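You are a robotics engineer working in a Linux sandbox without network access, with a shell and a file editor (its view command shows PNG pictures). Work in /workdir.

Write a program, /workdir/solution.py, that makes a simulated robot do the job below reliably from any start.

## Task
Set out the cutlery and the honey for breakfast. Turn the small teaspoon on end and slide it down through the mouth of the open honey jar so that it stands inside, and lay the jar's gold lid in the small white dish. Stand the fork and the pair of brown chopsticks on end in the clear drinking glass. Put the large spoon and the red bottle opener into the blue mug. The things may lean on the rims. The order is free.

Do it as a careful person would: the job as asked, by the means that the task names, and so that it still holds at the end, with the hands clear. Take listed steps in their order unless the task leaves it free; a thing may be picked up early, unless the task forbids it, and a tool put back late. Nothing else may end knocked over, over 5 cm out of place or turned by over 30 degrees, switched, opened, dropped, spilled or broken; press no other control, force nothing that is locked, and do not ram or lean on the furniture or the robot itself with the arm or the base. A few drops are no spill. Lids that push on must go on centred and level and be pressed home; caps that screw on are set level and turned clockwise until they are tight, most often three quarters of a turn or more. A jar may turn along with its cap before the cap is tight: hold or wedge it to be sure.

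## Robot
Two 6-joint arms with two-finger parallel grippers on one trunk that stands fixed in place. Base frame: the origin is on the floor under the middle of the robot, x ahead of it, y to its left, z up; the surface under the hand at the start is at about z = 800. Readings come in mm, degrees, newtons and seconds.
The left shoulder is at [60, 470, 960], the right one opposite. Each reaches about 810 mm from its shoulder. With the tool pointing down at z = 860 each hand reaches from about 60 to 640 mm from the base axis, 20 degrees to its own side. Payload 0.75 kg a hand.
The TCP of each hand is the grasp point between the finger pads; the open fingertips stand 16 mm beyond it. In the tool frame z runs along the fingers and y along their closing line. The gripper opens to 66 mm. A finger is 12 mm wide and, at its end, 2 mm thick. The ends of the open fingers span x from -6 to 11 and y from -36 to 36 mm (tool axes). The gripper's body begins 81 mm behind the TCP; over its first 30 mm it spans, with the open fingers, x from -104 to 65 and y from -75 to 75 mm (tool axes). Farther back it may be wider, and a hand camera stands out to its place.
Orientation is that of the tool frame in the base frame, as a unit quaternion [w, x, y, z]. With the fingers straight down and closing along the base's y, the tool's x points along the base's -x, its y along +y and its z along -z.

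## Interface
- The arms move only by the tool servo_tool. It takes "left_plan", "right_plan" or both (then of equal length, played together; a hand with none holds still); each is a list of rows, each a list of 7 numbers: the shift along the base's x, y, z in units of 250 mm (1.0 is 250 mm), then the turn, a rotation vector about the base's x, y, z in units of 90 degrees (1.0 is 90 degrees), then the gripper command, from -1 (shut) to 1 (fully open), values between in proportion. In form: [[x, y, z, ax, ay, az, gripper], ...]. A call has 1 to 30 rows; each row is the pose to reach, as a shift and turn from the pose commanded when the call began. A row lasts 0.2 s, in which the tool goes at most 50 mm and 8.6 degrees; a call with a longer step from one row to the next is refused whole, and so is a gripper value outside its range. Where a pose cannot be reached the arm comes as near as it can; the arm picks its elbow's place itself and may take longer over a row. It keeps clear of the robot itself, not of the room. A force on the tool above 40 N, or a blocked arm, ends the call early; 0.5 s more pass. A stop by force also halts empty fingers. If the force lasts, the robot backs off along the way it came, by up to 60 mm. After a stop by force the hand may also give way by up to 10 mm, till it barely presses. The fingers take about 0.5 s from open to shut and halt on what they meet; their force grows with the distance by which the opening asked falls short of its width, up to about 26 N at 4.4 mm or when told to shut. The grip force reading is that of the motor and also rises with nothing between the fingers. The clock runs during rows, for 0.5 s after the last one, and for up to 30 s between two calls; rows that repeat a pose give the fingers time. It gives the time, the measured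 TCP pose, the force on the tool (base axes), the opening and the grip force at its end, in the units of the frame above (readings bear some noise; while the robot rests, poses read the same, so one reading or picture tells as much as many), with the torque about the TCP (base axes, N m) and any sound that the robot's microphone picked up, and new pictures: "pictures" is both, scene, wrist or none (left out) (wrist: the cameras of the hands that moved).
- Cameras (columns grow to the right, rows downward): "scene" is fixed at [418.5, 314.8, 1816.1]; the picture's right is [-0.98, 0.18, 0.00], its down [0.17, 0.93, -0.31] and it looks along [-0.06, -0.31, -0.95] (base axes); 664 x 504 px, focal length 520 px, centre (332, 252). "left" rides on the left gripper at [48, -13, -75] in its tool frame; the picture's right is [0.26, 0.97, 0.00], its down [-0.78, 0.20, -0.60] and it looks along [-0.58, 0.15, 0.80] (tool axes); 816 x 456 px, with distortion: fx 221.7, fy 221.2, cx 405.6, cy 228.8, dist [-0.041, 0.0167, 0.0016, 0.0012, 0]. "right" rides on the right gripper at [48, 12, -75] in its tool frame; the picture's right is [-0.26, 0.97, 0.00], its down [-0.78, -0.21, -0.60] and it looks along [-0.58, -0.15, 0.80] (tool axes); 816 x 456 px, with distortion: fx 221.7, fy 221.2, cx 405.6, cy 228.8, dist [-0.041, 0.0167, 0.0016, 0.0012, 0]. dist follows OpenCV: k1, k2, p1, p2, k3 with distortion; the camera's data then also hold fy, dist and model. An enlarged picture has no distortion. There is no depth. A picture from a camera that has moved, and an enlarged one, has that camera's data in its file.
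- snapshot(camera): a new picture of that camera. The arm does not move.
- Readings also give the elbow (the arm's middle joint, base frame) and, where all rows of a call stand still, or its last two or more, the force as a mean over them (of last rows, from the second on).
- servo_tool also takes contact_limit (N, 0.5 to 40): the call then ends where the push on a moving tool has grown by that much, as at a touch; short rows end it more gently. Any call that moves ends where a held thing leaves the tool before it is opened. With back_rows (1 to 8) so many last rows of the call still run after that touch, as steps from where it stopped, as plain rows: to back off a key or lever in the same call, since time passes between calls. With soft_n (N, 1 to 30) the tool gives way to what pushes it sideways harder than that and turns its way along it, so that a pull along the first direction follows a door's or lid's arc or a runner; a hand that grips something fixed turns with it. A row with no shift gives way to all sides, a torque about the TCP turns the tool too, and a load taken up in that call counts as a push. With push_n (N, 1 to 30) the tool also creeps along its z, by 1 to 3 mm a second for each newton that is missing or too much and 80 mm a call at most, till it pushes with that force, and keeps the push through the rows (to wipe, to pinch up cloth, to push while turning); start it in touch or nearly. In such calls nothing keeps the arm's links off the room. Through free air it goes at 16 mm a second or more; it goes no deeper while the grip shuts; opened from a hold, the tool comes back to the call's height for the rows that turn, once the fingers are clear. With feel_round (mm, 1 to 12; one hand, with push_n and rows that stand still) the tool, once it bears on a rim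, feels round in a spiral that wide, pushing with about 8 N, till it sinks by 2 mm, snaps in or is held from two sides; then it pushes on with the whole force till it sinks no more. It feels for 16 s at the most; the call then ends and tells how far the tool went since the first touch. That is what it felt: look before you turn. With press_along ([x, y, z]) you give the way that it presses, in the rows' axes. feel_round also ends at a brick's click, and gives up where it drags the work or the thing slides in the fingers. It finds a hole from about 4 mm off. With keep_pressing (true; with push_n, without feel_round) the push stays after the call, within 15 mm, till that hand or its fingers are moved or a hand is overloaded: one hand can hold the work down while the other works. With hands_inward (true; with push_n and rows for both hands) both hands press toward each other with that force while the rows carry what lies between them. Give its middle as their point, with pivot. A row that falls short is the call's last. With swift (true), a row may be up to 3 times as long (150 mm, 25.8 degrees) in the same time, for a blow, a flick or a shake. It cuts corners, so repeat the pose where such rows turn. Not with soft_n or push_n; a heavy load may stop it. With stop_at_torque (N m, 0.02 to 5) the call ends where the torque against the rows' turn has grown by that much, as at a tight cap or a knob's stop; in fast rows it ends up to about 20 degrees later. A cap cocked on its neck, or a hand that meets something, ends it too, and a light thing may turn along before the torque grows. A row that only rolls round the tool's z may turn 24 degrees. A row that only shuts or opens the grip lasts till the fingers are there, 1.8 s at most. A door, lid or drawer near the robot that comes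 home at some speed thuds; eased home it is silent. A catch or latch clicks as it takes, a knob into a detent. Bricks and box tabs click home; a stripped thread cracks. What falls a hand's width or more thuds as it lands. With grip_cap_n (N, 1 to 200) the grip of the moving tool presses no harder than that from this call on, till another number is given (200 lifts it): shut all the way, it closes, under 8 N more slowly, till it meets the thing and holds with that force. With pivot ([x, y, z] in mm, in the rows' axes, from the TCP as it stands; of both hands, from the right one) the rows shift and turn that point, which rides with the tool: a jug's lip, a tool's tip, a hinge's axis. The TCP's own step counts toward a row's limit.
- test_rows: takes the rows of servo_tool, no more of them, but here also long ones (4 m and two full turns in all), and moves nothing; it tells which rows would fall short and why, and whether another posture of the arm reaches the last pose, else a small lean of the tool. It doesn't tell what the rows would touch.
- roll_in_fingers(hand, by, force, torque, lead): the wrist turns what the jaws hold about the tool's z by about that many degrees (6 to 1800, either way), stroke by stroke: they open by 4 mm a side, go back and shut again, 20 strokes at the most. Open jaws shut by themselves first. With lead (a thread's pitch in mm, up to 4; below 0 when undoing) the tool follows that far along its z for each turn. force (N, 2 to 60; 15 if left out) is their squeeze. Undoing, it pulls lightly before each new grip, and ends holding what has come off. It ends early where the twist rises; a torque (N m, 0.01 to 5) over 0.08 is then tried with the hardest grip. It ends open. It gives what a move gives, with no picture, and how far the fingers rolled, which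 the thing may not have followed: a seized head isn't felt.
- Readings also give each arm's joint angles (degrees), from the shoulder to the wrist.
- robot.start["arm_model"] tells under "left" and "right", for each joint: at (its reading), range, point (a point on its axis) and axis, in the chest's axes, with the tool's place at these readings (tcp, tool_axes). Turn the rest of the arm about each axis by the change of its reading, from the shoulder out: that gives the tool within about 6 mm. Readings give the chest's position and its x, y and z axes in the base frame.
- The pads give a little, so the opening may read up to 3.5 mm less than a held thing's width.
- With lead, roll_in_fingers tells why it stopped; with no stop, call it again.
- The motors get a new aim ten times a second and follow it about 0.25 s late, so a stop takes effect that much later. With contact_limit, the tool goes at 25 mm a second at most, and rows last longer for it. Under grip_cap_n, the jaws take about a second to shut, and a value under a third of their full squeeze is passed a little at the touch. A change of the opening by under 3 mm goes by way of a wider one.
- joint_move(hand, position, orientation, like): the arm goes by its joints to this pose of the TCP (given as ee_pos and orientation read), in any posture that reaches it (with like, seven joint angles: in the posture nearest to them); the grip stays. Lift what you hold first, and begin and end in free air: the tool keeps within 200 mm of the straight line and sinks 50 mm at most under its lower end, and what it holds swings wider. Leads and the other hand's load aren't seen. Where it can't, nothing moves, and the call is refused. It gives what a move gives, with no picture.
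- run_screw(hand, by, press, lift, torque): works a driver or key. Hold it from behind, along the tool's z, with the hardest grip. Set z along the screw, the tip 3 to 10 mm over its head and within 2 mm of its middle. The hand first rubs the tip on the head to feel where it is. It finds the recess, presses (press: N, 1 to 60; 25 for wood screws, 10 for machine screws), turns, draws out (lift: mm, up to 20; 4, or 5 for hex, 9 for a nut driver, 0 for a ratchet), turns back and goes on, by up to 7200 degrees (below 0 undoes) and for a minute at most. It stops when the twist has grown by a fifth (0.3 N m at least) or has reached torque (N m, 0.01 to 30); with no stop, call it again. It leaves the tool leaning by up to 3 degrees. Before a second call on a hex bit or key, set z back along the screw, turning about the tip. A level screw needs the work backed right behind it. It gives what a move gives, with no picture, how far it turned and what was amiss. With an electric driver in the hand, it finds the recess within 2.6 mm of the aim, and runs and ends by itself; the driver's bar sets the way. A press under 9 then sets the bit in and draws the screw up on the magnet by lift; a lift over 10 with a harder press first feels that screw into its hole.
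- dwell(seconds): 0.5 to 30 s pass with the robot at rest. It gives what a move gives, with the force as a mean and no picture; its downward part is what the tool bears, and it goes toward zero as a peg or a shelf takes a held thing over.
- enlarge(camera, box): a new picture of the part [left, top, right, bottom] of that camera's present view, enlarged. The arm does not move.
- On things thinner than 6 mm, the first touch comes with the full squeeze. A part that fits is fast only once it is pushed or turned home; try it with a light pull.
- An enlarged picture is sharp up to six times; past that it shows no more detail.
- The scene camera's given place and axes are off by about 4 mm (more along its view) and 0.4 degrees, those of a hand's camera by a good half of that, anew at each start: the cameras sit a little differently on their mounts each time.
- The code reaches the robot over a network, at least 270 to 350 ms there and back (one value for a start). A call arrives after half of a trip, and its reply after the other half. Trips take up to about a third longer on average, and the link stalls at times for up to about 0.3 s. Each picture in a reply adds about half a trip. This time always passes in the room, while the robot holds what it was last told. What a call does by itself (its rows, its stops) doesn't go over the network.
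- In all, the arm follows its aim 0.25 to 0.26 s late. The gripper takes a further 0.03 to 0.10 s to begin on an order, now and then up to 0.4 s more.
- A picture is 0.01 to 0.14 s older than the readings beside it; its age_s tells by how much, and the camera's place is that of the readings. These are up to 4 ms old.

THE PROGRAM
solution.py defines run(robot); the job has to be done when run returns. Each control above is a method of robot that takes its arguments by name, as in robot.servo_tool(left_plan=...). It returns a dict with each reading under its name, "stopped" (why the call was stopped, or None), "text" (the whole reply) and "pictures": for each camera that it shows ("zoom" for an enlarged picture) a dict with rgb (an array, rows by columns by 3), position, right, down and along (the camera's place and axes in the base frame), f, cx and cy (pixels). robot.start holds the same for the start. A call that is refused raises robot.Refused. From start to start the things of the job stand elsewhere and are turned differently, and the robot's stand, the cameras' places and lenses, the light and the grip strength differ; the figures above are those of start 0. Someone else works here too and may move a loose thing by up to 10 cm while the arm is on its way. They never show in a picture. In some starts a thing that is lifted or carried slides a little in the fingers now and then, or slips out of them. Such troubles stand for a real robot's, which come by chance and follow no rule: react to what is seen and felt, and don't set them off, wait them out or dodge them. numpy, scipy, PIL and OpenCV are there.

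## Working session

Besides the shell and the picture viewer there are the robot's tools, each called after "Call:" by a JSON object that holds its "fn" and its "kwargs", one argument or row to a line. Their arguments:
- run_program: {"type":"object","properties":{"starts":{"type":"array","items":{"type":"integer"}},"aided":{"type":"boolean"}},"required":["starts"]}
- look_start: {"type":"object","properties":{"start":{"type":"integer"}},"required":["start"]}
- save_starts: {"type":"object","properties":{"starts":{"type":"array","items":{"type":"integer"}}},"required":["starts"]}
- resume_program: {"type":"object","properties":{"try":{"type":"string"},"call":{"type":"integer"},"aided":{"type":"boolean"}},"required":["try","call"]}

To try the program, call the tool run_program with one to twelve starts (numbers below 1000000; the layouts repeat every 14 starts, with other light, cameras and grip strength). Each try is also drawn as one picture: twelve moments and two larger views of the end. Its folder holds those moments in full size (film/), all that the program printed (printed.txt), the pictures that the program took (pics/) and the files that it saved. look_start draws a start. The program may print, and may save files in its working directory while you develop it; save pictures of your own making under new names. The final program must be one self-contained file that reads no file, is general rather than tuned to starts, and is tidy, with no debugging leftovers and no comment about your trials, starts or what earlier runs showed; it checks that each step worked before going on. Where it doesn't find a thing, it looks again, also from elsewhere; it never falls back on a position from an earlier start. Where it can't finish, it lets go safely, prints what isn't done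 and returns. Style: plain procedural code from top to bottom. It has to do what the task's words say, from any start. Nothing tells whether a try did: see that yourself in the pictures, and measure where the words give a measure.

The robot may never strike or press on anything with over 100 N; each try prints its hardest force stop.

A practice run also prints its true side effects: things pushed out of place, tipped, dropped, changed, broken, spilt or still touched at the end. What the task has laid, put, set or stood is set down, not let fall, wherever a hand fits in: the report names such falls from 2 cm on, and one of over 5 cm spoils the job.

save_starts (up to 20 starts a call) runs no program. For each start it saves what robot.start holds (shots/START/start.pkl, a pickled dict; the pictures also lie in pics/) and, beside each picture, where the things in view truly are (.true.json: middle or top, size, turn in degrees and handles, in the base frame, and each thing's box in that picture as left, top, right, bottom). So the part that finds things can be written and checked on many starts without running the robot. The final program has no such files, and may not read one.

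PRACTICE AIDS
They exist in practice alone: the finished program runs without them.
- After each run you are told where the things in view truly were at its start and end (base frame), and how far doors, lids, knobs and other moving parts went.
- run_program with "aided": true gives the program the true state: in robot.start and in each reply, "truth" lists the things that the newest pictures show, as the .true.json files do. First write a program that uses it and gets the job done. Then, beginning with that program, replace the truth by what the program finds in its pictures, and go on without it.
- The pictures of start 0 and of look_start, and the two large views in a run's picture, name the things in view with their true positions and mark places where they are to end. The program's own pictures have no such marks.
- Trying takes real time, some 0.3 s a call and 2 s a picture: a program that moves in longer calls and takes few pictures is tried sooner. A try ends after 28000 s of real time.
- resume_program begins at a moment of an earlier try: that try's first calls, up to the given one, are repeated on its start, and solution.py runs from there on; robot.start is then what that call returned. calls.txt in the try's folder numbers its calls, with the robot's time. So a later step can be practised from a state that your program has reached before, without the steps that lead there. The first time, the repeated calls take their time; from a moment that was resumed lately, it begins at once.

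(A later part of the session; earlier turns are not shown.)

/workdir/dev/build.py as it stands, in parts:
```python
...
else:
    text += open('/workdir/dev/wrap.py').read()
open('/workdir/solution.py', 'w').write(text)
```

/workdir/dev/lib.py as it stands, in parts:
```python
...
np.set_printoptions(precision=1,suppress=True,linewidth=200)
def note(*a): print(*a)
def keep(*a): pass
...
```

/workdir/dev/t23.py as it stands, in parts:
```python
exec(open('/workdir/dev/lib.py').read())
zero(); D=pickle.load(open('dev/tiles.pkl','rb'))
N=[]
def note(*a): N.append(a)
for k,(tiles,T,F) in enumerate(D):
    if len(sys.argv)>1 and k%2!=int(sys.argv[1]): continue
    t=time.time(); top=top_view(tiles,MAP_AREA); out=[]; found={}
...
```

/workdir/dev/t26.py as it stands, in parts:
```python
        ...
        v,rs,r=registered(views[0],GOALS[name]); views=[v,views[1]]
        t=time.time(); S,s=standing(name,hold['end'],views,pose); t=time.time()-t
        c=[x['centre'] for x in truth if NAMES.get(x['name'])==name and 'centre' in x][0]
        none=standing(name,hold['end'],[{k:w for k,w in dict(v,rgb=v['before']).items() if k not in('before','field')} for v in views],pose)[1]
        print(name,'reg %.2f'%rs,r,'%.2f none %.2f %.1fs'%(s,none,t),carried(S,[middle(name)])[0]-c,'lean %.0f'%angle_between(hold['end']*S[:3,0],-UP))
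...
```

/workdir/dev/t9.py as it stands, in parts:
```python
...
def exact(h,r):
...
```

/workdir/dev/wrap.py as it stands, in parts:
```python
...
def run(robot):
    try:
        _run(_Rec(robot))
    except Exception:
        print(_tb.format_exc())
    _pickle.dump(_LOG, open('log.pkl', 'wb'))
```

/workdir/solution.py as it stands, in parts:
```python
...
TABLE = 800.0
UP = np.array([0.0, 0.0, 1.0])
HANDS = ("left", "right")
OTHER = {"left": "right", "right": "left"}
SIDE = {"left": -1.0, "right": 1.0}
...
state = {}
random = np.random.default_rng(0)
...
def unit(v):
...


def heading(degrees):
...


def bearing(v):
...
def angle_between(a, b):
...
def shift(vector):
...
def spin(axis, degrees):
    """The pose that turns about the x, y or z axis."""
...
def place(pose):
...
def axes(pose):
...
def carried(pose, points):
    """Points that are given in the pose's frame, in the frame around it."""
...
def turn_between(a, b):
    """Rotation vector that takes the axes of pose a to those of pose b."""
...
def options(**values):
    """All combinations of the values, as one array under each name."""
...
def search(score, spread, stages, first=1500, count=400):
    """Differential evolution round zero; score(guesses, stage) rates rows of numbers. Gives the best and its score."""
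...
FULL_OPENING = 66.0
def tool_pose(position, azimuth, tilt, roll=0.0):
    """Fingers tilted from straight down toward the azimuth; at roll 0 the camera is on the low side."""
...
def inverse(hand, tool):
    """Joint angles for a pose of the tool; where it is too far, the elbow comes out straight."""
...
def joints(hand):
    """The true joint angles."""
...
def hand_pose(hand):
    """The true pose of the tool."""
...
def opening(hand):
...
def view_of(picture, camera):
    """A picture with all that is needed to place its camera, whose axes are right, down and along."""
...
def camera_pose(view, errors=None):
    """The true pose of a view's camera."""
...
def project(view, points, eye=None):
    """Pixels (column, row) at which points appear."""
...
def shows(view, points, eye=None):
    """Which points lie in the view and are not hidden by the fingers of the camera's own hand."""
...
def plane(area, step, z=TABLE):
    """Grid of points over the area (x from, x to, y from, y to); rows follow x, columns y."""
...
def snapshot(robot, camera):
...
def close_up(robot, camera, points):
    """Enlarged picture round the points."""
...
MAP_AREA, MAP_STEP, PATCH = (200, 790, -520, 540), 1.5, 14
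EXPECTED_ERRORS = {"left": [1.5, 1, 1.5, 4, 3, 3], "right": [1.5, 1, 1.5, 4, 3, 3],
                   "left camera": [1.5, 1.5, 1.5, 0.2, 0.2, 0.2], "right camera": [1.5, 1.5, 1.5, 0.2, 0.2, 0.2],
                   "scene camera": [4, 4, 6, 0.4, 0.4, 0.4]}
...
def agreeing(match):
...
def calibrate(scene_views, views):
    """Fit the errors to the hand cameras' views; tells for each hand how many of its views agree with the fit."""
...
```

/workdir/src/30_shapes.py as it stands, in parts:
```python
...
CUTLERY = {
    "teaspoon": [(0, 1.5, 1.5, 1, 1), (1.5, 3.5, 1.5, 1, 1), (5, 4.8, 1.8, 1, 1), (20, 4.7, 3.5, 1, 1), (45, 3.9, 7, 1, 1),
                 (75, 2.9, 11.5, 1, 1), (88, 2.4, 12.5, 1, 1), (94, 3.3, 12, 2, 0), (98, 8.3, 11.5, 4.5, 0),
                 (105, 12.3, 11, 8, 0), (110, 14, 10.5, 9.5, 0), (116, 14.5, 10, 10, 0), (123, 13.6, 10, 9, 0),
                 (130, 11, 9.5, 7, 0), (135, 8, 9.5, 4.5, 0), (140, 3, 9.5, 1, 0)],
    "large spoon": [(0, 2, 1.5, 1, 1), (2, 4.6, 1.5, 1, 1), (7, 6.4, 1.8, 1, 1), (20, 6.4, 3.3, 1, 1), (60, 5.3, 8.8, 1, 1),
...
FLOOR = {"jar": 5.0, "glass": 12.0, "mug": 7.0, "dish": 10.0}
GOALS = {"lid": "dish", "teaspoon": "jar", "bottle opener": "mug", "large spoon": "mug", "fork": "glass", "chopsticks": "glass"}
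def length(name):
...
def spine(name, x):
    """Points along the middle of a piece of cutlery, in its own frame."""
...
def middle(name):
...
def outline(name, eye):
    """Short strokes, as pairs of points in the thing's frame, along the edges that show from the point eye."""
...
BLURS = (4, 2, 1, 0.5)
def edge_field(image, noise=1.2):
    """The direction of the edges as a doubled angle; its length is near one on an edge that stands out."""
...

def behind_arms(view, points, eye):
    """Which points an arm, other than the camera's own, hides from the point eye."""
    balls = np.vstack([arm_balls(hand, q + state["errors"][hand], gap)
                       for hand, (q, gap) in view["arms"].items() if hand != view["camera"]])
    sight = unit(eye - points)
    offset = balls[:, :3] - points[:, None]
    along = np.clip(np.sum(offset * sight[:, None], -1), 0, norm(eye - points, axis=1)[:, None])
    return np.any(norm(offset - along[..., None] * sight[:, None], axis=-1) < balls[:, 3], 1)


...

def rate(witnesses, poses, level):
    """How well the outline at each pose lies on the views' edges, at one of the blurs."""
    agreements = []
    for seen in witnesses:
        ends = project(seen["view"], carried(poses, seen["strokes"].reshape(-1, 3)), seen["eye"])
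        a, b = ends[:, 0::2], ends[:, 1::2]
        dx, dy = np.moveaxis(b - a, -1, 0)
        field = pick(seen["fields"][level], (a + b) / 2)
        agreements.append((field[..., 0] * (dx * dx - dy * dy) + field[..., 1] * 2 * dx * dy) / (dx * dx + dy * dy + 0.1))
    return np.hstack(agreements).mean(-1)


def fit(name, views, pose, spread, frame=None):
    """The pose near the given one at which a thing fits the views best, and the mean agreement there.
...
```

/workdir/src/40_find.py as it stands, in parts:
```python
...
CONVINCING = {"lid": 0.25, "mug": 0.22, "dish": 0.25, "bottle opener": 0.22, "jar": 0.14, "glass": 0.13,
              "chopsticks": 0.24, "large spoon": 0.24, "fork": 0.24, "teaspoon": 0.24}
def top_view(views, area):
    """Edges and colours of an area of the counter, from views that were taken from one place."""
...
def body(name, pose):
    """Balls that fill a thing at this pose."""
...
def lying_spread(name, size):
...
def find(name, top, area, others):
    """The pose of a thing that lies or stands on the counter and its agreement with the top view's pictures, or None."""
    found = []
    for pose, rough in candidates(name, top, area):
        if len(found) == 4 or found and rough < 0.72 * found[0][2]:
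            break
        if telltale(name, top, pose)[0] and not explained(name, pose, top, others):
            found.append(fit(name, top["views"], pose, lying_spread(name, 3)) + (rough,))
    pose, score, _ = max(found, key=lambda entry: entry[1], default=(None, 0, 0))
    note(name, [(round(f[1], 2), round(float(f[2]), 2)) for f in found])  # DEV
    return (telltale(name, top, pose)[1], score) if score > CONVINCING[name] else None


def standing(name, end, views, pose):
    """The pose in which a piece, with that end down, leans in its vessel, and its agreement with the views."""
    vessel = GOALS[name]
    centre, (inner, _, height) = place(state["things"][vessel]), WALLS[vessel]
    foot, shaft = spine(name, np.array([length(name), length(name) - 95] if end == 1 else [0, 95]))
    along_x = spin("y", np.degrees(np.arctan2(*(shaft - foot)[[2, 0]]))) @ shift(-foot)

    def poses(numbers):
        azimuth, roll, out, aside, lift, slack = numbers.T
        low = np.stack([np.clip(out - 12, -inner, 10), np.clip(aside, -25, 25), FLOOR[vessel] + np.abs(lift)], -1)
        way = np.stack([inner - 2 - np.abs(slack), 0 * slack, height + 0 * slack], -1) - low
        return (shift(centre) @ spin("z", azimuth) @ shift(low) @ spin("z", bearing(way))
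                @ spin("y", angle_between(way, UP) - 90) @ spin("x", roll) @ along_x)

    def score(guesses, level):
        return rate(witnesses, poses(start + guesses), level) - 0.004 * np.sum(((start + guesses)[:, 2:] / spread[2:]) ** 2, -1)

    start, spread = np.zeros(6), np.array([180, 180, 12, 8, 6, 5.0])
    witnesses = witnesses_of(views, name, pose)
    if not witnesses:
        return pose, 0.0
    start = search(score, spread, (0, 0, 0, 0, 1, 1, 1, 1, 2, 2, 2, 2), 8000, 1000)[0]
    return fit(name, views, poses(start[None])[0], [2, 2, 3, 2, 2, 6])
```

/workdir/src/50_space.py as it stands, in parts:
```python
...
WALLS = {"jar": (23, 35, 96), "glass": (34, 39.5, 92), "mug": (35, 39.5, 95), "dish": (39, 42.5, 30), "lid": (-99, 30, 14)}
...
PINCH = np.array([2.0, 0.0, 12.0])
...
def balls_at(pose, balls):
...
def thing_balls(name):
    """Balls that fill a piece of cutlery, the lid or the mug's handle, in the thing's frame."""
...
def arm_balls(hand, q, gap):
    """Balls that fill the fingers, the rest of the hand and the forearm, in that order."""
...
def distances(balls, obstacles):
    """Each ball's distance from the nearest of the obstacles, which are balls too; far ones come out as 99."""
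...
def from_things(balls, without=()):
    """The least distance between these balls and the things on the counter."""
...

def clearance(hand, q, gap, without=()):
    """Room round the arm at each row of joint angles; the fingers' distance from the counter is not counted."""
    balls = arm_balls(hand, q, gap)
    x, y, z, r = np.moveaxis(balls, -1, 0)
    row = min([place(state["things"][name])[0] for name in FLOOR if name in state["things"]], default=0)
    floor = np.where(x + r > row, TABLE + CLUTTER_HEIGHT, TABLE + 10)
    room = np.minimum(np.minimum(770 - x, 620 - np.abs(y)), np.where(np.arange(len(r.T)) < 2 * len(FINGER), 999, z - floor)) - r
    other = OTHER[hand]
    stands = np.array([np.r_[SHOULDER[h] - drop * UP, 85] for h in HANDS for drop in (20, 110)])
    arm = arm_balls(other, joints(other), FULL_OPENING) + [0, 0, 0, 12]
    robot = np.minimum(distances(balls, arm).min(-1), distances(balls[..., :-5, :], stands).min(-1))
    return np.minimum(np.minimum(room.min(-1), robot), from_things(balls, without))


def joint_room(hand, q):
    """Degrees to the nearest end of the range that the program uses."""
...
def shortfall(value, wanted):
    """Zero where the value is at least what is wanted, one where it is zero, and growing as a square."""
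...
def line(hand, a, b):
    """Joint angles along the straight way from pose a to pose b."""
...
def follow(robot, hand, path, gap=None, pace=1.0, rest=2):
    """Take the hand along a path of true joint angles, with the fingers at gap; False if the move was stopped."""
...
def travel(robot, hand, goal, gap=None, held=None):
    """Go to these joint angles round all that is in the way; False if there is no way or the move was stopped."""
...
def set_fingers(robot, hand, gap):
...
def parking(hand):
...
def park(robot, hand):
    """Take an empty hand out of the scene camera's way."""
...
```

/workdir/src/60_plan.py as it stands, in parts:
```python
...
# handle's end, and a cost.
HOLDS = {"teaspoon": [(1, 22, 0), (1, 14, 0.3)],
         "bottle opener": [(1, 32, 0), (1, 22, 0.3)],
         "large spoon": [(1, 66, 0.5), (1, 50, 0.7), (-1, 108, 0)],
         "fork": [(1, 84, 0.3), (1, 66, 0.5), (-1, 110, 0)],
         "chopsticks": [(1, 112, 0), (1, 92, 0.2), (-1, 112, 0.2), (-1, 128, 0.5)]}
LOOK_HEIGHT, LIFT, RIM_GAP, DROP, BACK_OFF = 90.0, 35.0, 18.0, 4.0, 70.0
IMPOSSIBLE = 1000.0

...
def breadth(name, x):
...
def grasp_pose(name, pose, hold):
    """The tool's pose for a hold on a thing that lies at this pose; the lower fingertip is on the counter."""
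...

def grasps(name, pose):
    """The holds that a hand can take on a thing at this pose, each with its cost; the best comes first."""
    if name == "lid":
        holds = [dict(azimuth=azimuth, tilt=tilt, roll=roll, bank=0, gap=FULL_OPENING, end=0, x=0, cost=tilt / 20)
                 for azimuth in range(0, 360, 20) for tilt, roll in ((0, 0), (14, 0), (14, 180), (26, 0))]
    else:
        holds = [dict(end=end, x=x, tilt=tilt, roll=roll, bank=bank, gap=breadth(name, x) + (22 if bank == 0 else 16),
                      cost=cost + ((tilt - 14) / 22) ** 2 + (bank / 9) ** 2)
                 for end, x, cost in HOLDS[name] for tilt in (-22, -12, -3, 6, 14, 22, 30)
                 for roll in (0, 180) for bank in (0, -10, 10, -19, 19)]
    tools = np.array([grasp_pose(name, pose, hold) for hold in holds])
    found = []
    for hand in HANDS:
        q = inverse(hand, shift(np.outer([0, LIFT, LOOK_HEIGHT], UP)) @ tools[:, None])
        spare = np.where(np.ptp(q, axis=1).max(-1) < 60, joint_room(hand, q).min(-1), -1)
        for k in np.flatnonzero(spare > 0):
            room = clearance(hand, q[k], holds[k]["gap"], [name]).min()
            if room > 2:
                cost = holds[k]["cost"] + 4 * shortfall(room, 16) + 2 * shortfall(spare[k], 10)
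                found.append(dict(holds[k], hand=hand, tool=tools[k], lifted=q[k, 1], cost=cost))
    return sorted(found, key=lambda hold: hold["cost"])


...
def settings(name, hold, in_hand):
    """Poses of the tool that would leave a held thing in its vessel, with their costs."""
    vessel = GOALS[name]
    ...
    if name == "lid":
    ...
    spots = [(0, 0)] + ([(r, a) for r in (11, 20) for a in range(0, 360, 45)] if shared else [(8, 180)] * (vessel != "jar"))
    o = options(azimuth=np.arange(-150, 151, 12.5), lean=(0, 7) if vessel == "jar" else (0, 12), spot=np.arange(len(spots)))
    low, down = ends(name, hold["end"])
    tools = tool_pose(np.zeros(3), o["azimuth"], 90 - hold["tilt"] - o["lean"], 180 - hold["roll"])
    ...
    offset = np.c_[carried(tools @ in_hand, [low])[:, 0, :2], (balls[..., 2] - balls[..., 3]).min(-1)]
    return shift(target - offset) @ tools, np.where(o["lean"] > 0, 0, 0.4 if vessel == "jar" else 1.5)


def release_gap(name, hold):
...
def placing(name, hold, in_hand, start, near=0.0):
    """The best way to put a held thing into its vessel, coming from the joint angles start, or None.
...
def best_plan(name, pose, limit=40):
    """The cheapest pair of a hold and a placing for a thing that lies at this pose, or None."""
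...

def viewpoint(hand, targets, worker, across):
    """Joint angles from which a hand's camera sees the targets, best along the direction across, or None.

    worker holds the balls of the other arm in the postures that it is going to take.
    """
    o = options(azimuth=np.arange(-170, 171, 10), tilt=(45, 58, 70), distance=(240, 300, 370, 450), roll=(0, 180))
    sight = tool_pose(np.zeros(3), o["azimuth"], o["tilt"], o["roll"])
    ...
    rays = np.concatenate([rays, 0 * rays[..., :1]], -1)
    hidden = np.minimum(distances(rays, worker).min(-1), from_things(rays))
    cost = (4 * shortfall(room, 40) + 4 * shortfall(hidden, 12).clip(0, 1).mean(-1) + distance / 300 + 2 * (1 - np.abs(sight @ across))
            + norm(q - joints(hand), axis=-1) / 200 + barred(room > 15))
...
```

View /workdir/pics/a.png

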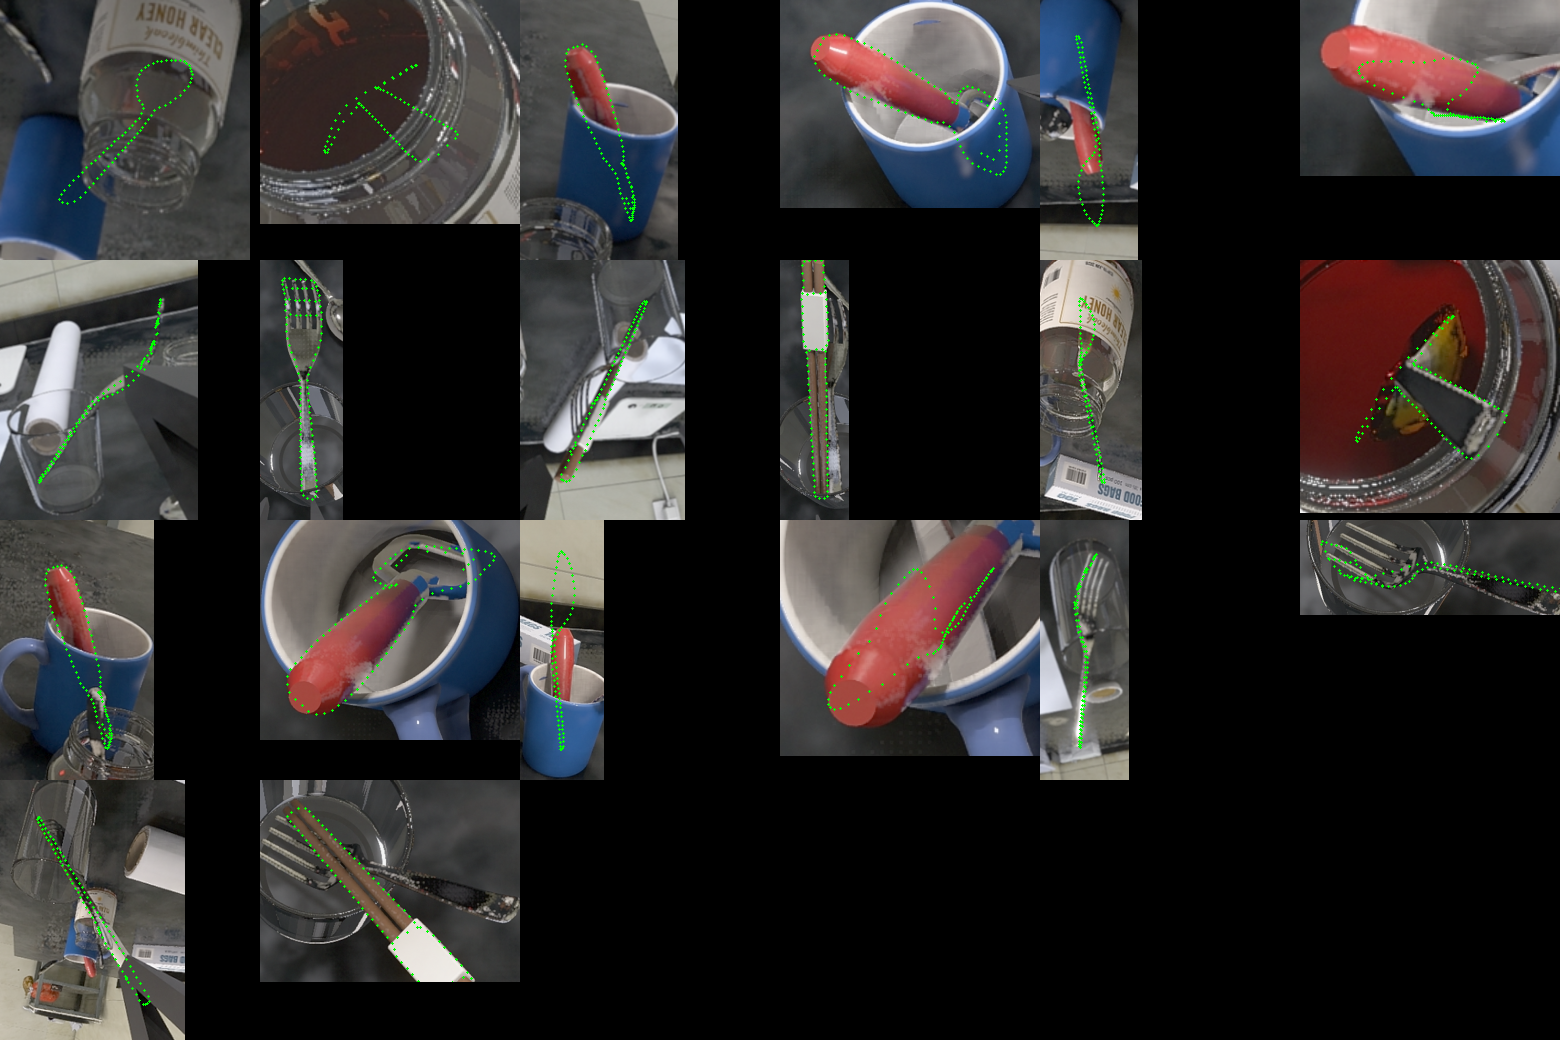

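```bash
cd /workdir; python3 - <<'EOF'
s=open('src/30_shapes.py').read()
a=s.index('def behind_arms('); b=s.index('def rate(')
s=s[:a]+'''def arms_in(view):
    """Balls that fill the arms, other than the camera's own, as they stood when the picture was taken."""
    return np.vstack([arm_balls(hand, q + state["errors"][hand], gap)
                      for hand, (q, gap) in view["arms"].items() if hand != view["camera"]])


def hidden(points, eye, balls):
    """Which points the balls hide from the point eye."""
    sight = unit(eye - points)
    offset = balls[:, :3] - points[:, None]
    along = np.clip(np.sum(offset * sight[:, None], -1), 0, norm(eye - points, axis=1)[:, None])
    return np.any(norm(offset - along[..., None] * sight[:, None], axis=-1) < balls[:, 3], 1)


def witnesses_of(views, name, pose, anywhere=False):
    """From each view that shows enough of a thing at this pose, what is needed to rate poses near it.

    With anywhere, the pose is only a rough guess: all strokes count, and the edges of the arms are wiped out instead.
    """
    witnesses = []
    for view in views:
        if "field" not in view:
            view["field"] = edge_field(view["rgb"].astype(np.float32) - view.get("before", 0))
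        eye, field, arms = camera_pose(view), view["field"].copy(), arms_in(view)
        strokes = outline(name, 1e5 * UP if anywhere else place(inv(pose) @ eye))
        points = carried(pose, strokes.mean(1))
        if anywhere:
            arms = arms[shows(view, arms[:, :3], eye) | (carried(inv(eye), arms[:, :3])[:, 2] > 150)]
            radii = view["f"] * arms[:, 3] / norm(arms[:, :3] - place(eye), axis=1)
            for spot, radius in zip(project(view, arms[:, :3], eye), radii):
                cv2.circle(field, spot.astype(int).tolist(), int(radius), (0, 0), -1)
        else:
            strokes = strokes[shows(view, points, eye) & ~hidden(points, place(eye), arms)]
        if len(strokes) >= 12:
            pixel = view["f"] / norm(points.mean(0) - place(eye))
            fields = [cv2.GaussianBlur(field, (0, 0), max(0.5, blur * pixel)) * max(1, blur) for blur in BLURS]
            witnesses.append({"view": view, "eye": eye, "strokes": strokes, "fields": fields})
    return witnesses


'''+s[b:]
open('src/30_shapes.py','w').write(s)

s=open('src/40_find.py').read()
a=s.index('def standing(')
s=s[:a]+'''def standing(name, end, views):
    """The pose in which a piece, with that end down, leans in its vessel, and its agreement with the views."""
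    vessel = GOALS[name]
    centre, (inner, _, height) = place(state["things"][vessel]), WALLS[vessel]
    foot, shaft = spine(name, np.array([length(name), length(name) - 95] if end == 1 else [0, 95]))
    along_x = spin("y", np.degrees(np.arctan2(*(shaft - foot)[[2, 0]]))) @ shift(-foot)
    spread = np.array([180, 180, 12, 8, 6, 5.0])

    def poses(numbers):
        azimuth, roll, out, aside, lift, slack = numbers.T
        low = np.stack([np.clip(out - 14, -inner, 10), np.clip(aside, -25, 25), FLOOR[vessel] + np.abs(lift)], -1)
        way = np.stack([inner - 2 - np.abs(slack), 0 * slack, height + 0 * slack], -1) - low
        return (shift(centre) @ spin("z", azimuth) @ shift(low) @ spin("z", bearing(way))
                @ spin("y", angle_between(way, UP) - 90) @ spin("x", roll) @ along_x)

    def score(guesses, level):
        return rate(witnesses, poses(guesses), level) - 0.004 * np.sum((guesses / spread)[:, 2:] ** 2, -1)

    witnesses = witnesses_of(views, name, poses(0 * spread), anywhere=True)
    for seen in witnesses:
        seen["strokes"] = seen["strokes"][norm(seen["strokes"][:, 0] - foot, axis=1) > (0 if vessel == "glass" else 60)]
    best, agreement = search(score, spread, (0, 0, 0, 0, 1, 1, 1, 1, 2, 2, 2, 2), 8000, 1000)
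    return poses(best), agreement
'''
open('src/40_find.py','w').write(s)

s=open('src/60_plan.py').read()
a=s.index('HOLDS = {'); b=s.index('IMPOSSIBLE = ')
s=s[:a]+'''HOLDS = {"teaspoon": [(1, 27, 0), (1, 36, 0.3), (1, 18, 0.8)],
         "bottle opener": [(1, 30, 0), (1, 20, 0.3)],
         "large spoon": [(1, 72, 0.3), (1, 54, 0.6), (-1, 114, 0)],
         "fork": [(1, 84, 0), (1, 66, 0.2), (-1, 110, 1.5)],
         "chopsticks": [(1, 112, 0), (1, 92, 0.2), (-1, 112, 0.2), (-1, 128, 0.5)]}
LOOK_HEIGHT, LIFT, RIM_GAP, DROP, BACK_OFF = 90.0, 35.0, 26.0, 4.0, 70.0
'''+s[b:]
s=s.replace('''                      cost=cost + ((tilt - 14) / 22) ** 2 + (bank / 9) ** 2)
                 for end, x, cost in HOLDS[name] for tilt''','''                      cost=cost + ((tilt - 14) / 22) ** 2 + (bank / min(9, 1.1 * spine(name, x)[2])) ** 2)
                 for end, x, cost in places or HOLDS[name] for tilt''')
s=s.replace('def grasps(name, pose):','def grasps(name, pose, places=None):')
s=s.replace('''    o = options(azimuth=np.arange(-150, 151, 12.5), lean=(0, 7) if vessel == "jar" else (0, 12), spot=np.arange(len(spots)))
''','''    o = options(azimuth=np.arange(-150, 151, 12.5), lean=(0, 7) if vessel == "jar" else (0, 11, 19), spot=np.arange(len(spots)))
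''')
s=s.replace('''np.where(o["lean"] > 0, 0, 0.4 if vessel == "jar" else 1.5)''','''((o["lean"] - o["lean"].max()) / 12) ** 2''')
s=s.replace('hidden = np.minimum(distances(rays','free = np.minimum(distances(rays').replace('shortfall(hidden, 12)','shortfall(free, 12)')
s=s.replace('''def viewpoint(''','''def better_place(name, hold):
    """A free place on the counter where a thing can be laid with this hold, and from which it can be served; or None."""
    o = options(x=np.arange(290, 500, 30), y=np.arange(-330, 400, 40), yaw=np.arange(0, 360, 30))
    poses = shift(np.c_[o["x"], o["y"], 0 * o["x"] + TABLE]) @ spin("z", o["yaw"]) @ shift(-middle(name) * [1, 1, 0])
    balls = balls_at(poses, thing_balls(name))
    free = (from_things(balls, [name]) > 25) & on_counter(balls).all(-1)
    q = inverse(hold["hand"], shift(np.outer([0, LOOK_HEIGHT], UP)) @ (poses @ inv(state["things"][name]) @ hold["tool"])[:, None])
    ok = np.flatnonzero(free & (joint_room(hold["hand"], q).min(-1) > 3))
    ok = ok[clearance(hold["hand"], q[ok], hold["gap"], [name]).min(-1) > 8]
    for k in random.permutation(ok)[:20]:
        if best_plan(name, poses[k], 10):
            return poses[k]
    return None


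def viewpoint(''')
open('src/60_plan.py','w').write(s)
s=open('src/50_space.py').read()
s=s.replace('''def clearance(''','''def on_counter(points):
    return (points[..., 0] > 260) & (points[..., 0] < 600) & (points[..., 1] > -350) & (points[..., 1] < 430)


def clearance(''')
open('src/50_space.py','w').write(s)
EOF
cat > src/70_look.py <<'EOF'
# ---------------------------------------------------------------- looking round

SEARCH_AREA = (230, 720, -480, 500)
# Poses of the left hand from which its camera sees the counter: place, azimuth and tilt. The right hand mirrors them.
LOOKOUTS = (([430, 250, 1000], 0, -25), ([480, 100, 1000], 80, -20), ([480, 200, 1010], -130, -20),
            ([400, 200, 1020], -30, 30), ([520, 250, 1000], -90, 10), ([380, 130, 1020], 40, -10))


def around(name, pose, margin):
    """Points that enclose a thing with a margin."""
    balls = body(name, pose)
    return (balls[:, None, :3] + (balls[:, None, 3:] + margin) * np.vstack([np.eye(3), -np.eye(3)])).reshape(-1, 3)


def scene_tiles(robot, fine):
    """Enlarged pictures of the scene camera that cover the counter."""
    areas = ([(x - 150, x + 151, y - 140, y + 141) for x in (350, 640) for y in (-380, -125, 130, 390)] if fine
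             else [(230, 700, y - 170, y + 171) for y in (-270, 20, 310)])
    return [close_up(robot, "scene", plane(area, 10)) for area in areas]


def lookouts(robot):
    """Take each hand round its lookouts, giving its camera's view at each."""
    for hand in HANDS:
        s = -SIDE[hand]
        for (x, y, z), azimuth, tilt in LOOKOUTS:
            for rise in (0, 70):
                q = inverse(hand, tool_pose([x, s * y, z + rise], s * azimuth, tilt))
                if joint_room(hand, q) > 0 and clearance(hand, q, FULL_OPENING) > 25 and travel(robot, hand, q):
                    yield snapshot(robot, hand)
                    break
        park(robot, hand)


def others_than(name):
    """The poses of all other things, except those that are in this one."""
    return {other: pose for other, pose in state["things"].items()
            if other != name and not (other in state["done"] and GOALS[other] == name)}


def locate(names, views):
    """Seek things in views that were taken from one place, first round where they were; gives those not found."""
    things, top, missing = state["things"], top_view(views, MAP_AREA), []
    for name in names:
        found = None
        if name in things:
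            x, y, _ = carried(things[name], [middle(name)])[0]
            found = find(name, top, (x - 120, x + 120, y - 120, y + 120), others_than(name))
        found = found or find(name, top, SEARCH_AREA, others_than(name))
        if not found:
            missing.append(name)
            continue
        for piece in state["done"]:
            if GOALS[piece] == name:
                things[piece] = shift(place(found[0]) - place(things[name])) @ things[piece]
        things[name] = found[0]
    return missing


def in_vessel(name, end, views):
    """The pose that a thing would have in its vessel, and whether the views show it there."""
    if name == "lid":
        pose, agreement = fit(name, views, state["things"]["dish"] @ shift((FLOOR["dish"] + 1) * UP), [4, 4, 2, 3, 3, 0])
    else:
        pose, agreement = standing(name, end, views)
    note("in vessel", name, "%.2f" % agreement, versus(name, pose))  # DEV
    keep("in vessel", (name, end, views, state["things"], pose, last_truth()))  # DEV
    return pose, agreement > (0.25 if name == "lid" else 0.2)


def over_rim(vessel):
    """Points above a vessel's mouth, where what stands in it shows."""
    return place(state["things"][vessel]) + np.outer(WALLS[vessel][2] + np.array([0, 35, 85]), UP)


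def surroundings(vessel):
    """Points that enclose a vessel and all that may lean out of it or be held over it."""
    reach, height = {"dish": (60, 80), "jar": (60, 270)}.get(vessel, (125, 230))
    return place(state["things"][vessel]) + np.vstack([55 * heading(np.arange(0, 360, 45)),
                                                       reach * heading(np.arange(0, 360, 45)) + height * UP])


def aligned(view, vessel):
    """A hand camera's view with its direction corrected so that the vessel is where it is known to be."""
    eye, pose = camera_pose(view), state["things"][vessel]
    seen, agreement = fit(vessel, [view], pose, [0, 0, 0, 0.6, 0.6, 0], eye)
    note("aligned %.2f" % agreement, turn_between(pose, seen))  # DEV
    return dict(view, mount=view["mount"] @ inv(eye) @ pose @ inv(seen) @ eye) if agreement > CONVINCING[vessel] else view


def inspect(robot, name):
    """Look into a thing's vessel from above and from both sides; the thing counts as done if it is there."""
    vessel = GOALS[name]
    views = [close_up(robot, "scene", surroundings(vessel))]
    for hand in HANDS:
        q = viewpoint(hand, over_rim(vessel))
        if q is not None and travel(robot, hand, q):
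            views.append(aligned(close_up(robot, hand, surroundings(vessel)), vessel))
        park(robot, hand)
    pose, there = in_vessel(name, state["ends"][name], views)
    if there:
        state["things"][name] = pose
        state["done"].append(name)
    return there


def survey(robot, names, tiles=None):
    """Find these things anew, with more and more effort; what stays missing is forgotten."""
    for hand in HANDS:
        park(robot, hand)
    missing = locate(names, tiles or scene_tiles(robot, False))
    if missing and not tiles:
        missing = locate(missing, scene_tiles(robot, True))
    missing = [name for name in missing if not (name in state["ends"] and inspect(robot, name))]
    for view in lookouts(robot) if missing else ():
        missing = locate(missing, [view])
        if not missing:
            break
    for hand in HANDS:
        park(robot, hand)
    for name in missing:
        state["things"].pop(name, None)
    note("survey", "missing" * bool(missing), *missing, *[versus(name, state["things"][name], 3) for name in names if name in state["things"]])  # DEV


def strays(robot):
    """The things that count as done and yet lie on the counter."""
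    top = top_view(scene_tiles(robot, False), MAP_AREA)
    found = {name: find(name, top, SEARCH_AREA, state["things"]) for name in state["done"]}
    note("strays", {name: round(entry[1], 2) for name, entry in found.items() if entry})  # DEV
    return {name: entry[0] for name, entry in found.items() if entry and entry[1] > 0.38}
EOF
cat > src/90_main.py <<'EOF'
# ---------------------------------------------------------------- handling

NEAR_HEIGHT = 28.0
TRIES = 6


def raised(pose, height):
    return shift(height * UP) @ pose


def go_straight(robot, hand, tool, pace=0.4):
    return follow(robot, hand, line(hand, hand_pose(hand), tool)[1:], pace=pace)


def feel_down(robot, hand, tool, heights, lag):
    """Lower the hand to one height above a pose after another, till it lags behind because it has met something."""
    for height in heights:
        free = go_straight(robot, hand, raised(tool, height), 0.25)
        note("down", height, place(hand_pose(hand)) - place(tool), state["reply"][hand + "_wrist_force"][2], level=1)  # DEV
        if not free or place(hand_pose(hand))[2] > place(tool)[2] + height + lag:
            break


def holding(hand):
    return state["arms"][hand]["gap"] == 0 and opening(hand) > 1.2


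def apart(name, a, b):
    """How far a thing's parts are from one another at two poses."""
    points = thing_balls(name)[:, :3] if name in CUTLERY else np.zeros((1, 3))
    return norm(carried(a, points) - carried(b, points), axis=1).max()


def still_there(name, view):
    """Whether a hand's view shows a thing where it was found; its pose is then made more exact."""
    known = state["things"][name]
    pose, agreement = fit(name, [view], known, lying_spread(name, 5))
    other, other_agreement = fit(name, [view], known, [45, 45, 0, 0, 0, 0])
    note("look %.2f wide %.2f at %.0f" % (agreement, other_agreement, apart(name, pose, other)), versus(name, pose))  # DEV
    keep("look", (name, view, known, pose, last_truth()))  # DEV
    if agreement < CONVINCING[name] or other_agreement > agreement + 0.05 and apart(name, pose, other) > 12:
        return False
    state["things"][name] = pose
    return True


def seen_in_hand(name, hand, in_hand, views, slide):
    """A held thing's pose in the hand as the views show it, or None; it may have slid by about so much."""
    tool = hand_pose(hand)
    spread = [slide, 2, 3, 2, 7, 2] if name in CUTLERY else [3, 1, 2, 1, 4, 0]
    pose, agreement = fit(name, views, tool @ in_hand, spread, tool @ shift(PINCH))
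    change = shift(-PINCH) @ inv(tool) @ pose @ inv(in_hand) @ shift(PINCH)  # DEV
    note("in hand %.2f" % agreement, opening(hand), place(change), turn_between(np.eye(4), change), versus(name, pose))  # DEV
    keep("in hand", (name, views, tool, in_hand, pose, state["things"], last_truth()))  # DEV
    return inv(tool) @ pose if agreement > 0.15 else None


def let_go(robot, hand, gap):
    """Open the fingers and rise."""
    set_fingers(robot, hand, gap)
    go_straight(robot, hand, raised(hand_pose(hand), 50))


def pick_up(robot, name, hold):
    """Grip a thing and lift it; gives its pose in the hand, or None with the hand empty."""
    hand, things = hold["hand"], state["things"]
    if not (travel(robot, hand, inverse(hand, raised(hold["tool"], LOOK_HEIGHT)), FULL_OPENING)
            and still_there(name, close_up(robot, hand, around(name, things[name], 20)))):
        return None
    if not (reach(robot, hand, raised(grasp_pose(name, things[name], hold), NEAR_HEIGHT), hold["gap"])
            and still_there(name, snapshot(robot, hand))):
        let_go(robot, hand, hold["gap"])
        return None

    tool = grasp_pose(name, things[name], hold)
    reach(robot, hand, raised(tool, 12), pace=0.3)
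    feel_down(robot, hand, tool, [0] if name == "lid" else [-2, -5, -8], 1.5)
    if place(hand_pose(hand))[2] < place(tool)[2] + 6:
        set_fingers(robot, hand, 0)
    note("shut", opening(hand), round(breadth(name, hold["x"]), 1), place(hand_pose(hand)) - place(tool))  # DEV
    if holding(hand) and -6 < opening(hand) - breadth(name, hold["x"]) < 4:
        in_hand = inv(hand_pose(hand)) @ things[name]
        in_hand = shift([0, -carried(in_hand, [spine(name, hold["x"]) if name in CUTLERY else UP])[0, 1], 0]) @ in_hand
        if go_straight(robot, hand, raised(tool, LIFT)) and holding(hand):
            seen = seen_in_hand(name, hand, in_hand, [snapshot(robot, hand)], 30)
            if seen is not None and apart(name, seen, in_hand) < 30:
                return in_hand
            feel_down(robot, hand, tool, [8, 3], 3)
    let_go(robot, hand, hold["gap"])
    return None


def lay_down(robot, name, hold, in_hand, pose):
    """Carry a held thing to a pose on the counter and let it go there."""
    hand, tool = hold["hand"], grasp_pose(name, pose, hold)
    for _ in range(3):
        if holding(hand) and travel(robot, hand, inverse(hand, raised(tool, LIFT)), held=(name, in_hand)):
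            feel_down(robot, hand, tool, [16, 8, 2], 3)
            state["things"][name] = pose
            let_go(robot, hand, hold["gap"])
            return
        if holding(hand):
            go_straight(robot, hand, raised(hand_pose(hand), 40))


def start_watching(robot, name, hold, way):
    """Turn the idle hand's camera on the vessel; gives its view and the scene camera's before the thing comes."""
    hand, vessel = hold["hand"], GOALS[name]
    postures = np.vstack([hold["lifted"], inverse(hand, raised(hold["tool"], LOOK_HEIGHT)), way["joints"][[0, 4, 6]]])
    q = viewpoint(OTHER[hand], over_rim(vessel), arm_balls(hand, postures, 40).reshape(-1, 4), way["down"][:3, 1])
    views = [close_up(robot, "scene", surroundings(vessel))]
    pose, agreement = fit(vessel, views, state["things"][vessel], lying_spread(vessel, 2))
    if agreement > CONVINCING[vessel]:
        state["things"][vessel] = pose
    if q is not None and travel(robot, OTHER[hand], q, FULL_OPENING):
        views.append(aligned(close_up(robot, OTHER[hand], surroundings(vessel)), vessel))
    return [dict(close_up(robot, "scene", surroundings(vessel)))] + views[1:]


def watch(robot, vessel, before):
    """The same views anew; what counts in them is what has changed."""
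    return [dict(close_up(robot, view["camera"], surroundings(vessel)), mount=view["mount"], before=view["rgb"]) for view in before]


def vessel_in_place(vessel, views):
    plain = [{key: value for key, value in view.items() if key not in ("before", "field")} for view in views]
    pose, agreement = fit(vessel, plain, state["things"][vessel], lying_spread(vessel, 4))
    note("vessel %.2f" % agreement, place(pose) - place(state["things"][vessel]), versus(vessel, pose))  # DEV
    return agreement > CONVINCING[vessel] and norm(place(pose) - place(state["things"][vessel])) < 6


def put_in(robot, name, hold, in_hand, before):
    """Take a held thing to its vessel and leave it there. If that fails, it stays in the hand, unless it slipped out."""
    hand, vessel = hold["hand"], GOALS[name]
    way = placing(name, hold, in_hand, joints(hand))
    if not (way and travel(robot, hand, way["joints"][0], held=(name, in_hand))):
        return
    if name in CUTLERY:
        state["ends"][name] = hold["end"]
    for _ in range(3):
        if not (reach(robot, hand, way["above"], within=3) and holding(hand)):
            return
        views = watch(robot, vessel, before)
        seen = seen_in_hand(name, hand, in_hand, [snapshot(robot, hand)] + (views if name in CUTLERY else []), 10)
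        way = seen is not None and vessel_in_place(vessel, views) and placing(name, hold, seen, joints(hand), 0.1)
        if not way:
            return
        change, in_hand = apart(name, seen, in_hand), seen
        if change < 10 and apart(name, hand_pose(hand) @ in_hand, way["above"] @ in_hand) < 15:
            break
    note("way", "az %.0f cost %.1f room %.0f inside %.0f" % (bearing(way["down"][:3, 2]), way["cost"], way["room"], way["inside"]))  # DEV

    if reach(robot, hand, way["above"]) and reach(robot, hand, raised(way["down"], 30), pace=0.4, within=3):
        feel_down(robot, hand, way["down"], [20, 10, 0], 4)
    if not holding(hand):
        go_straight(robot, hand, way["back"] if name == "lid" else shift(place(way["back"]) - place(way["down"])) @ hand_pose(hand))
        return
    seen = seen_in_hand(name, hand, in_hand, [snapshot(robot, hand)], 12)
    pose = hand_pose(hand) @ (in_hand if seen is None else seen)
    depth = place(way["down"] @ in_hand)[2] - place(pose)[2]
    if depth < (-8 if name == "lid" else -40):
        go_straight(robot, hand, way["above"])
        return
    set_fingers(robot, hand, release_gap(name, hold))
    go_straight(robot, hand, way["back"])
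    state["things"][name], there = in_vessel(name, hold["end"], watch(robot, vessel, before) + [snapshot(robot, hand)])
    state["ends"][name] = hold["end"]
    if there:
        state["done"].append(name)


def serve(robot, name):
    """One try at getting a thing into its vessel, or at least to a place from which it can be got there."""
    pose = state["things"][name]
    plan = best_plan(name, pose)
    if plan:
        hold = plan["hold"]
        note(name, {k: v for k, v in hold.items() if k in ("hand", "end", "x", "tilt", "roll", "bank")}, "cost %.1f" % plan["cost"])  # DEV
        before = start_watching(robot, name, hold, plan["way"])
    else:
        anywhere = [(1, x, 0) for x in np.linspace(25, 0.6 * length(name), 5)] if name in CUTLERY else None
        hold = next(iter(grasps(name, pose, anywhere)), None)
        pose = hold and better_place(name, hold)
        note(name, "no plan", hold is not None, pose)  # DEV
        if pose is None:
            return
    in_hand = pick_up(robot, name, hold)
    if in_hand is None:
        return
    if plan:
        put_in(robot, name, hold, in_hand, before)
    if holding(hold["hand"]):
        lay_down(robot, name, hold, in_hand, pose)


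# ---------------------------------------------------------------- the job

def get_ready(robot):
    """Bring the arms to a known posture and calibrate them; gives the scene camera's views of the counter."""
    state.update(reply=robot.start, errors={name: np.zeros(6) for name in EXPECTED_ERRORS}, things={}, done=[], ends={}, arms={})
    state["lenses"] = {camera: view_of(picture, camera) for camera, picture in robot.start["pictures"].items()}
    for hand in HANDS:
        q = inverse(hand, parking(hand))
        x, y, z, w = Rotation.from_matrix(axes(parking(hand))).as_quat()
        state["reply"] = robot.joint_move(hand=hand, position=place(parking(hand)).tolist(), orientation=[w, x, y, z],
                                          like=np.insert(q, 2, 0).tolist())
        state["arms"][hand] = {"aim": q, "slack": np.zeros(6), "gap": FULL_OPENING}
    for _ in range(2):
        tiles = scene_tiles(robot, True)
        good = calibrate(tiles, list(lookouts(robot)))
        note("calibrated", [agreeing(m) for m in state["matches"]], state["errors"]["left"], state["errors"]["right"])  # DEV
        keep("errors", state["errors"])  # DEV
        if min(good.values()) >= 3:
            return tiles
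    return None


def to_do():
    return [name for name in GOALS if name not in state["done"]]


def needed():
    """The things that still have to be handled and their vessels, in the order in which they are sought."""
    return [name for name in CONVINCING if any(name in (piece, GOALS[piece]) for piece in to_do())]


def run(robot):
    tiles = get_ready(robot)
    tries = dict.fromkeys(GOALS, 0 if tiles else TRIES)
    while any(tries[name] < TRIES for name in to_do()):
        survey(robot, needed(), tiles)
        tiles = None
        name = min(to_do(), key=tries.get, default=None)
        if name:
            tries[name] += 1
            if name in state["things"] and GOALS[name] in state["things"]:
                serve(robot, name)
        if any(holding(hand) for hand in HANDS):
            break
        if not to_do():
            for hand in HANDS:
                park(robot, hand)
            for name, pose in strays(robot).items():
                state["things"][name] = pose
                state["done"].remove(name)
    for hand in HANDS:
        park(robot, hand)
    for name in to_do():
        print(f"Not done: the {name} is not in the {GOALS[name]}.")
    if not to_do():
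        print("Done: everything is in its place.")
EOF
python3 - <<'EOF'
s=open('/workdir/src/60_plan.py').read()
s=s.replace('''def viewpoint(hand, targets, worker, across):
    """Joint angles from which a hand's camera sees the targets, best along the direction across, or None.

    worker holds the balls of the other arm in the postures that it is going to take.
    """
''','''def viewpoint(hand, targets, worker=None, across=np.zeros(3)):
    """Joint angles from which a hand's camera sees the targets, best along the direction across, or None.

    worker holds the balls of the other arm in the postures that it is going to take.
    """
    worker = arm_balls(OTHER[hand], joints(OTHER[hand]), FULL_OPENING) if worker is None else worker
''')
open('/workdir/src/60_plan.py','w').write(s)
s=open('/workdir/dev/wrap.py').read()
s=s.replace('''def note(*a):
    print('   [%d t=%.0f]' % (sum(1 for e in _LOG if e[0] not in ('start', 'keep')), state.get('reply', {}).get('t', 0)), *a, flush=True)
''','''_NOTES = open('notes.txt', 'w')
def note(*a, level=0):
    print('[%d t=%.0f]' % (sum(1 for e in _LOG if e[0] not in ('start', 'keep')), state.get('reply', {}).get('t', 0)), ' ' * 4 * level, *[x for x in a if not isinstance(x, str) or x], flush=True, file=_NOTES)
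NAMES={'teaspoon':'teaspoon','spoon':'large spoon','fork':'fork','bottle opener':'bottle opener','chopsticks':'chopsticks','honey jar':'jar','tumbler':'glass','mug':'mug','dip dish':'dish','lid':'lid'}
def last_truth():
    out = {}
    for e in _LOG:
        if e[0] != 'keep' and not isinstance(e[2], str):
            for t in e[2].get('truth') or []:
                if t['name'] in NAMES: out.pop((t['name'], 'top' in t), 0); out[t['name'], 'top' in t] = t
    return list(out.values())
def versus(name, pose, above=0):
    for t in last_truth():
        if NAMES.get(t['name']) == name and 'centre' in t:
            c = {'lid': [0, 0, 7], 'dish': [0, 0, 15], 'jar': [0, 0, 48], 'glass': [0, 0, 46], 'mug': [18.5, 0, 47]}.get(name) or [length(name) / 2, 0, {'teaspoon': 7, 'large spoon': 9, 'fork': 11, 'bottle opener': 11.5, 'chopsticks': 4.3}[name]]
            d = carried(pose, [c])[0] - t['centre']
            return '%s%s' % (name[:4] if above else 'err', d) if norm(d) > above else ''
    return ''
''')
s=s.replace("print(_tb.format_exc())","print(_tb.format_exc()); note(_tb.format_exc())")
open('/workdir/dev/wrap.py','w').write(s)
s=open('/workdir/src/40_find.py').read()
s=s.replace('''for f in found])  # DEV''','''for f in found], level=1)  # DEV''')
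open('/workdir/src/40_find.py','w').write(s)
s=open('/workdir/dev/lib.py').read()
s=s.replace("def note(*a): print(*a)","def note(*a,**k): print(*a)\ndef versus(*a): return ''\ndef last_truth(): return []")
open('/workdir/dev/lib.py','w').write(s)
EOF
sed -i 's/def note(\*a): N/def note(*a,**k): N/' dev/t23.py
sed -i "s/standing(name,hold\['end'\],views,pose)/standing(name,hold['end'],views)/; s/for v in views\],pose)\[1\]/for v in views])[1]/" dev/t26.py
export OMP_NUM_THREADS=1; (python3 dev/t26.py > /tmp/a 2>&1 &  python3 dev/t17.py 0 1 2 3 4 > /tmp/b 2>&1; wait); cat /tmp/a /tmp/b; python3 dev/build.py dev; python3 -m py_compile solution.py
```

```text
teaspoon reg 0.24 [-0.3 -0.1  0.1] 0.02 none 0.12 1.0s [73.4 12.2 66.7] lean 14
bottle opener reg 0.58 [-0.1  0.1 -0. ] 0.31 none 0.18 0.7s [-3.3 -3.7 -0.7] lean 31
large spoon reg 0.54 [-0.2 -0.2  0.2] 0.16 none 0.17 1.1s [21.1  9.2 16.1] lean 18
fork reg 0.26 [-0.3  0.6 -0.1] 0.21 none 0.09 1.9s [-4.1 -3.1  4.9] lean 43
chopsticks reg 0.33 [-0.  0. -0.] 0.25 none 0.14 1.5s [-4.2  1.   1.4] lean 36
teaspoon reg 0.22 [-0.1 -0.1  0.2] 0.16 none 0.06 0.8s [-2.4 -1.9 -2.8] lean 28
bottle opener reg 0.52 [ 0.1  0.  -0.1] 0.19 none 0.09 0.8s [ 4.8 12.8  7.3] lean 24
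large spoon reg 0.40 [ 0.3  0.9 -0.5] 0.12 none 0.09 1.0s [-0.9  0.9  9.1] lean 41
fork reg 0.22 [-0.  -0.  -0.1] 0.25 none 0.09 1.7s [-1.1 -1.4  2. ] lean 32
chopsticks reg 0.22 [ 0.1  0.  -0. ] 0.16 none 0.13 1.4s [-0.2  0.8  0. ] lean 36
0 lid l end 0 x 0 t 0 r 0 b 0 c 0.0 0.3 az 0 room 55 in 9 view  0.5s 5.4s
0 teaspo r end 1 x 36 t 6 r 180 b -10 c 5.6 1.8 az 12 room 10 in 9 view  0.6s 5.2s
0 bottle r end 1 x 30 t 14 r 0 b 0 c 0.0 0.5 az 0 room 19 in 10 view  0.8s 5.1s
0 large  r end -1 x 114 t 22 r 180 b 0 c 0.1 5.2 az 63 room 15 in 4 view  15.4s 5.6s
0 fork l end 1 x 84 t 14 r 0 b 0 c 0.0 0.3 az 0 room 24 in 11 view  1.2s 5.5s
0 chopst l end 1 x 112 t 14 r 180 b 0 c 0.1 4.0 az -113 room 15 in 3 view  16.3s 5.9s
1 lid l end 0 x 0 t 0 r 0 b 0 c 0.0 0.2 az 15 room 55 in 9 view  0.4s 4.4s
1 teaspo r end 1 x 27 t 6 r 180 b 0 c 0.1 2.2 az 50 room 17 in 9 view  1.2s 6.7s
1 bottle r end 1 x 30 t 14 r 0 b 0 c 0.0 0.5 az -13 room 19 in 10 view  0.7s 4.9s
1 large  r end -1 x 114 t 14 r 180 b 0 c 0.0 5.0 az -25 room 14 in 5 view  19.2s 5.2s
1 fork l end 1 x 84 t 14 r 0 b 0 c 0.0 0.3 az 0 room 24 in 11 view  1.3s 6.1s
1 chopst r end 1 x 92 t 22 r 180 b 0 c 0.5 3.8 az 12 room 23 in 3 view  16.4s 7.9s
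2 lid l end 0 x 0 t 0 r 0 b 0 c 0.0 0.3 az 20 room 55 in 9 view  0.5s 5.2s
2 teaspo r end 1 x 27 t 14 r 180 b 0 c 0.0 0.7 az -0 room 22 in 9 view  1.0s 5.3s
2 bottle r end 1 x 30 t 14 r 0 b 0 c 0.0 0.6 az -12 room 19 in 10 view  0.7s 5.3s
2 large  r end -1 x 114 t 6 r 180 b -10 c 1.4 5.0 az -25 room 15 in 5 view  15.0s 5.8s
2 fork l end 1 x 84 t 14 r 0 b 0 c 0.0 0.3 az 0 room 24 in 11 view  1.0s 6.1s
2 chopst l end 1 x 92 t 22 r 180 b 0 c 0.3 3.9 az -13 room 23 in 3 view  12.2s 5.7s
3 lid l end 0 x 0 t 0 r 0 b 0 c 0.0 0.3 az 15 room 55 in 9 view  0.5s 4.7s
3 teaspo l end 1 x 27 t 22 r 180 b 10 c 6.8 0.6 az -12 room 23 in 9 view  1.1s 5.9s
3 bottle r end 1 x 30 t 14 r 180 b 0 c 0.0 1.0 az -0 room 23 in 13 view  0.8s 5.4s
3 large  r end -1 x 114 t 14 r 180 b 0 c 0.0 7.8 az -13 room 9 in 2 view  7.7s 4.8s
3 fork l end -1 x 110 t 14 r 0 b 0 c 1.5 0.2 az 0 room 25 in 20 view  1.1s 5.3s
3 chopst l end 1 x 92 t 14 r 180 b 0 c 0.2 1.9 az -113 room 23 in 6 view  18.2s 6.7s
4 lid l end 0 x 0 t 0 r 0 b 0 c 0.0 0.3 az 35 room 55 in 9 view  0.4s 5.1s
4 teaspo r end 1 x 27 t 14 r 180 b 0 c 0.0 0.8 az 75 room 15 in 9 view  2.2s 7.2s
4 bottle r end 1 x 30 t 14 r 0 b 0 c 0.0 0.4 az -12 room 19 in 10 view  0.8s 5.5s
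4 large  r end -1 x 114 t 22 r 180 b 0 c 0.1 5.2 az -25 room 15 in 5 view  15.3s 5.9s
4 fork l end 1 x 84 t 14 r 0 b 0 c 0.0 0.3 az -13 room 24 in 11 view  1.3s 5.8s
4 chopst l end 1 x 92 t 14 r 0 b 0 c 0.2 3.8 az 0 room 22 in 3 view  16.3s 6.2s
```

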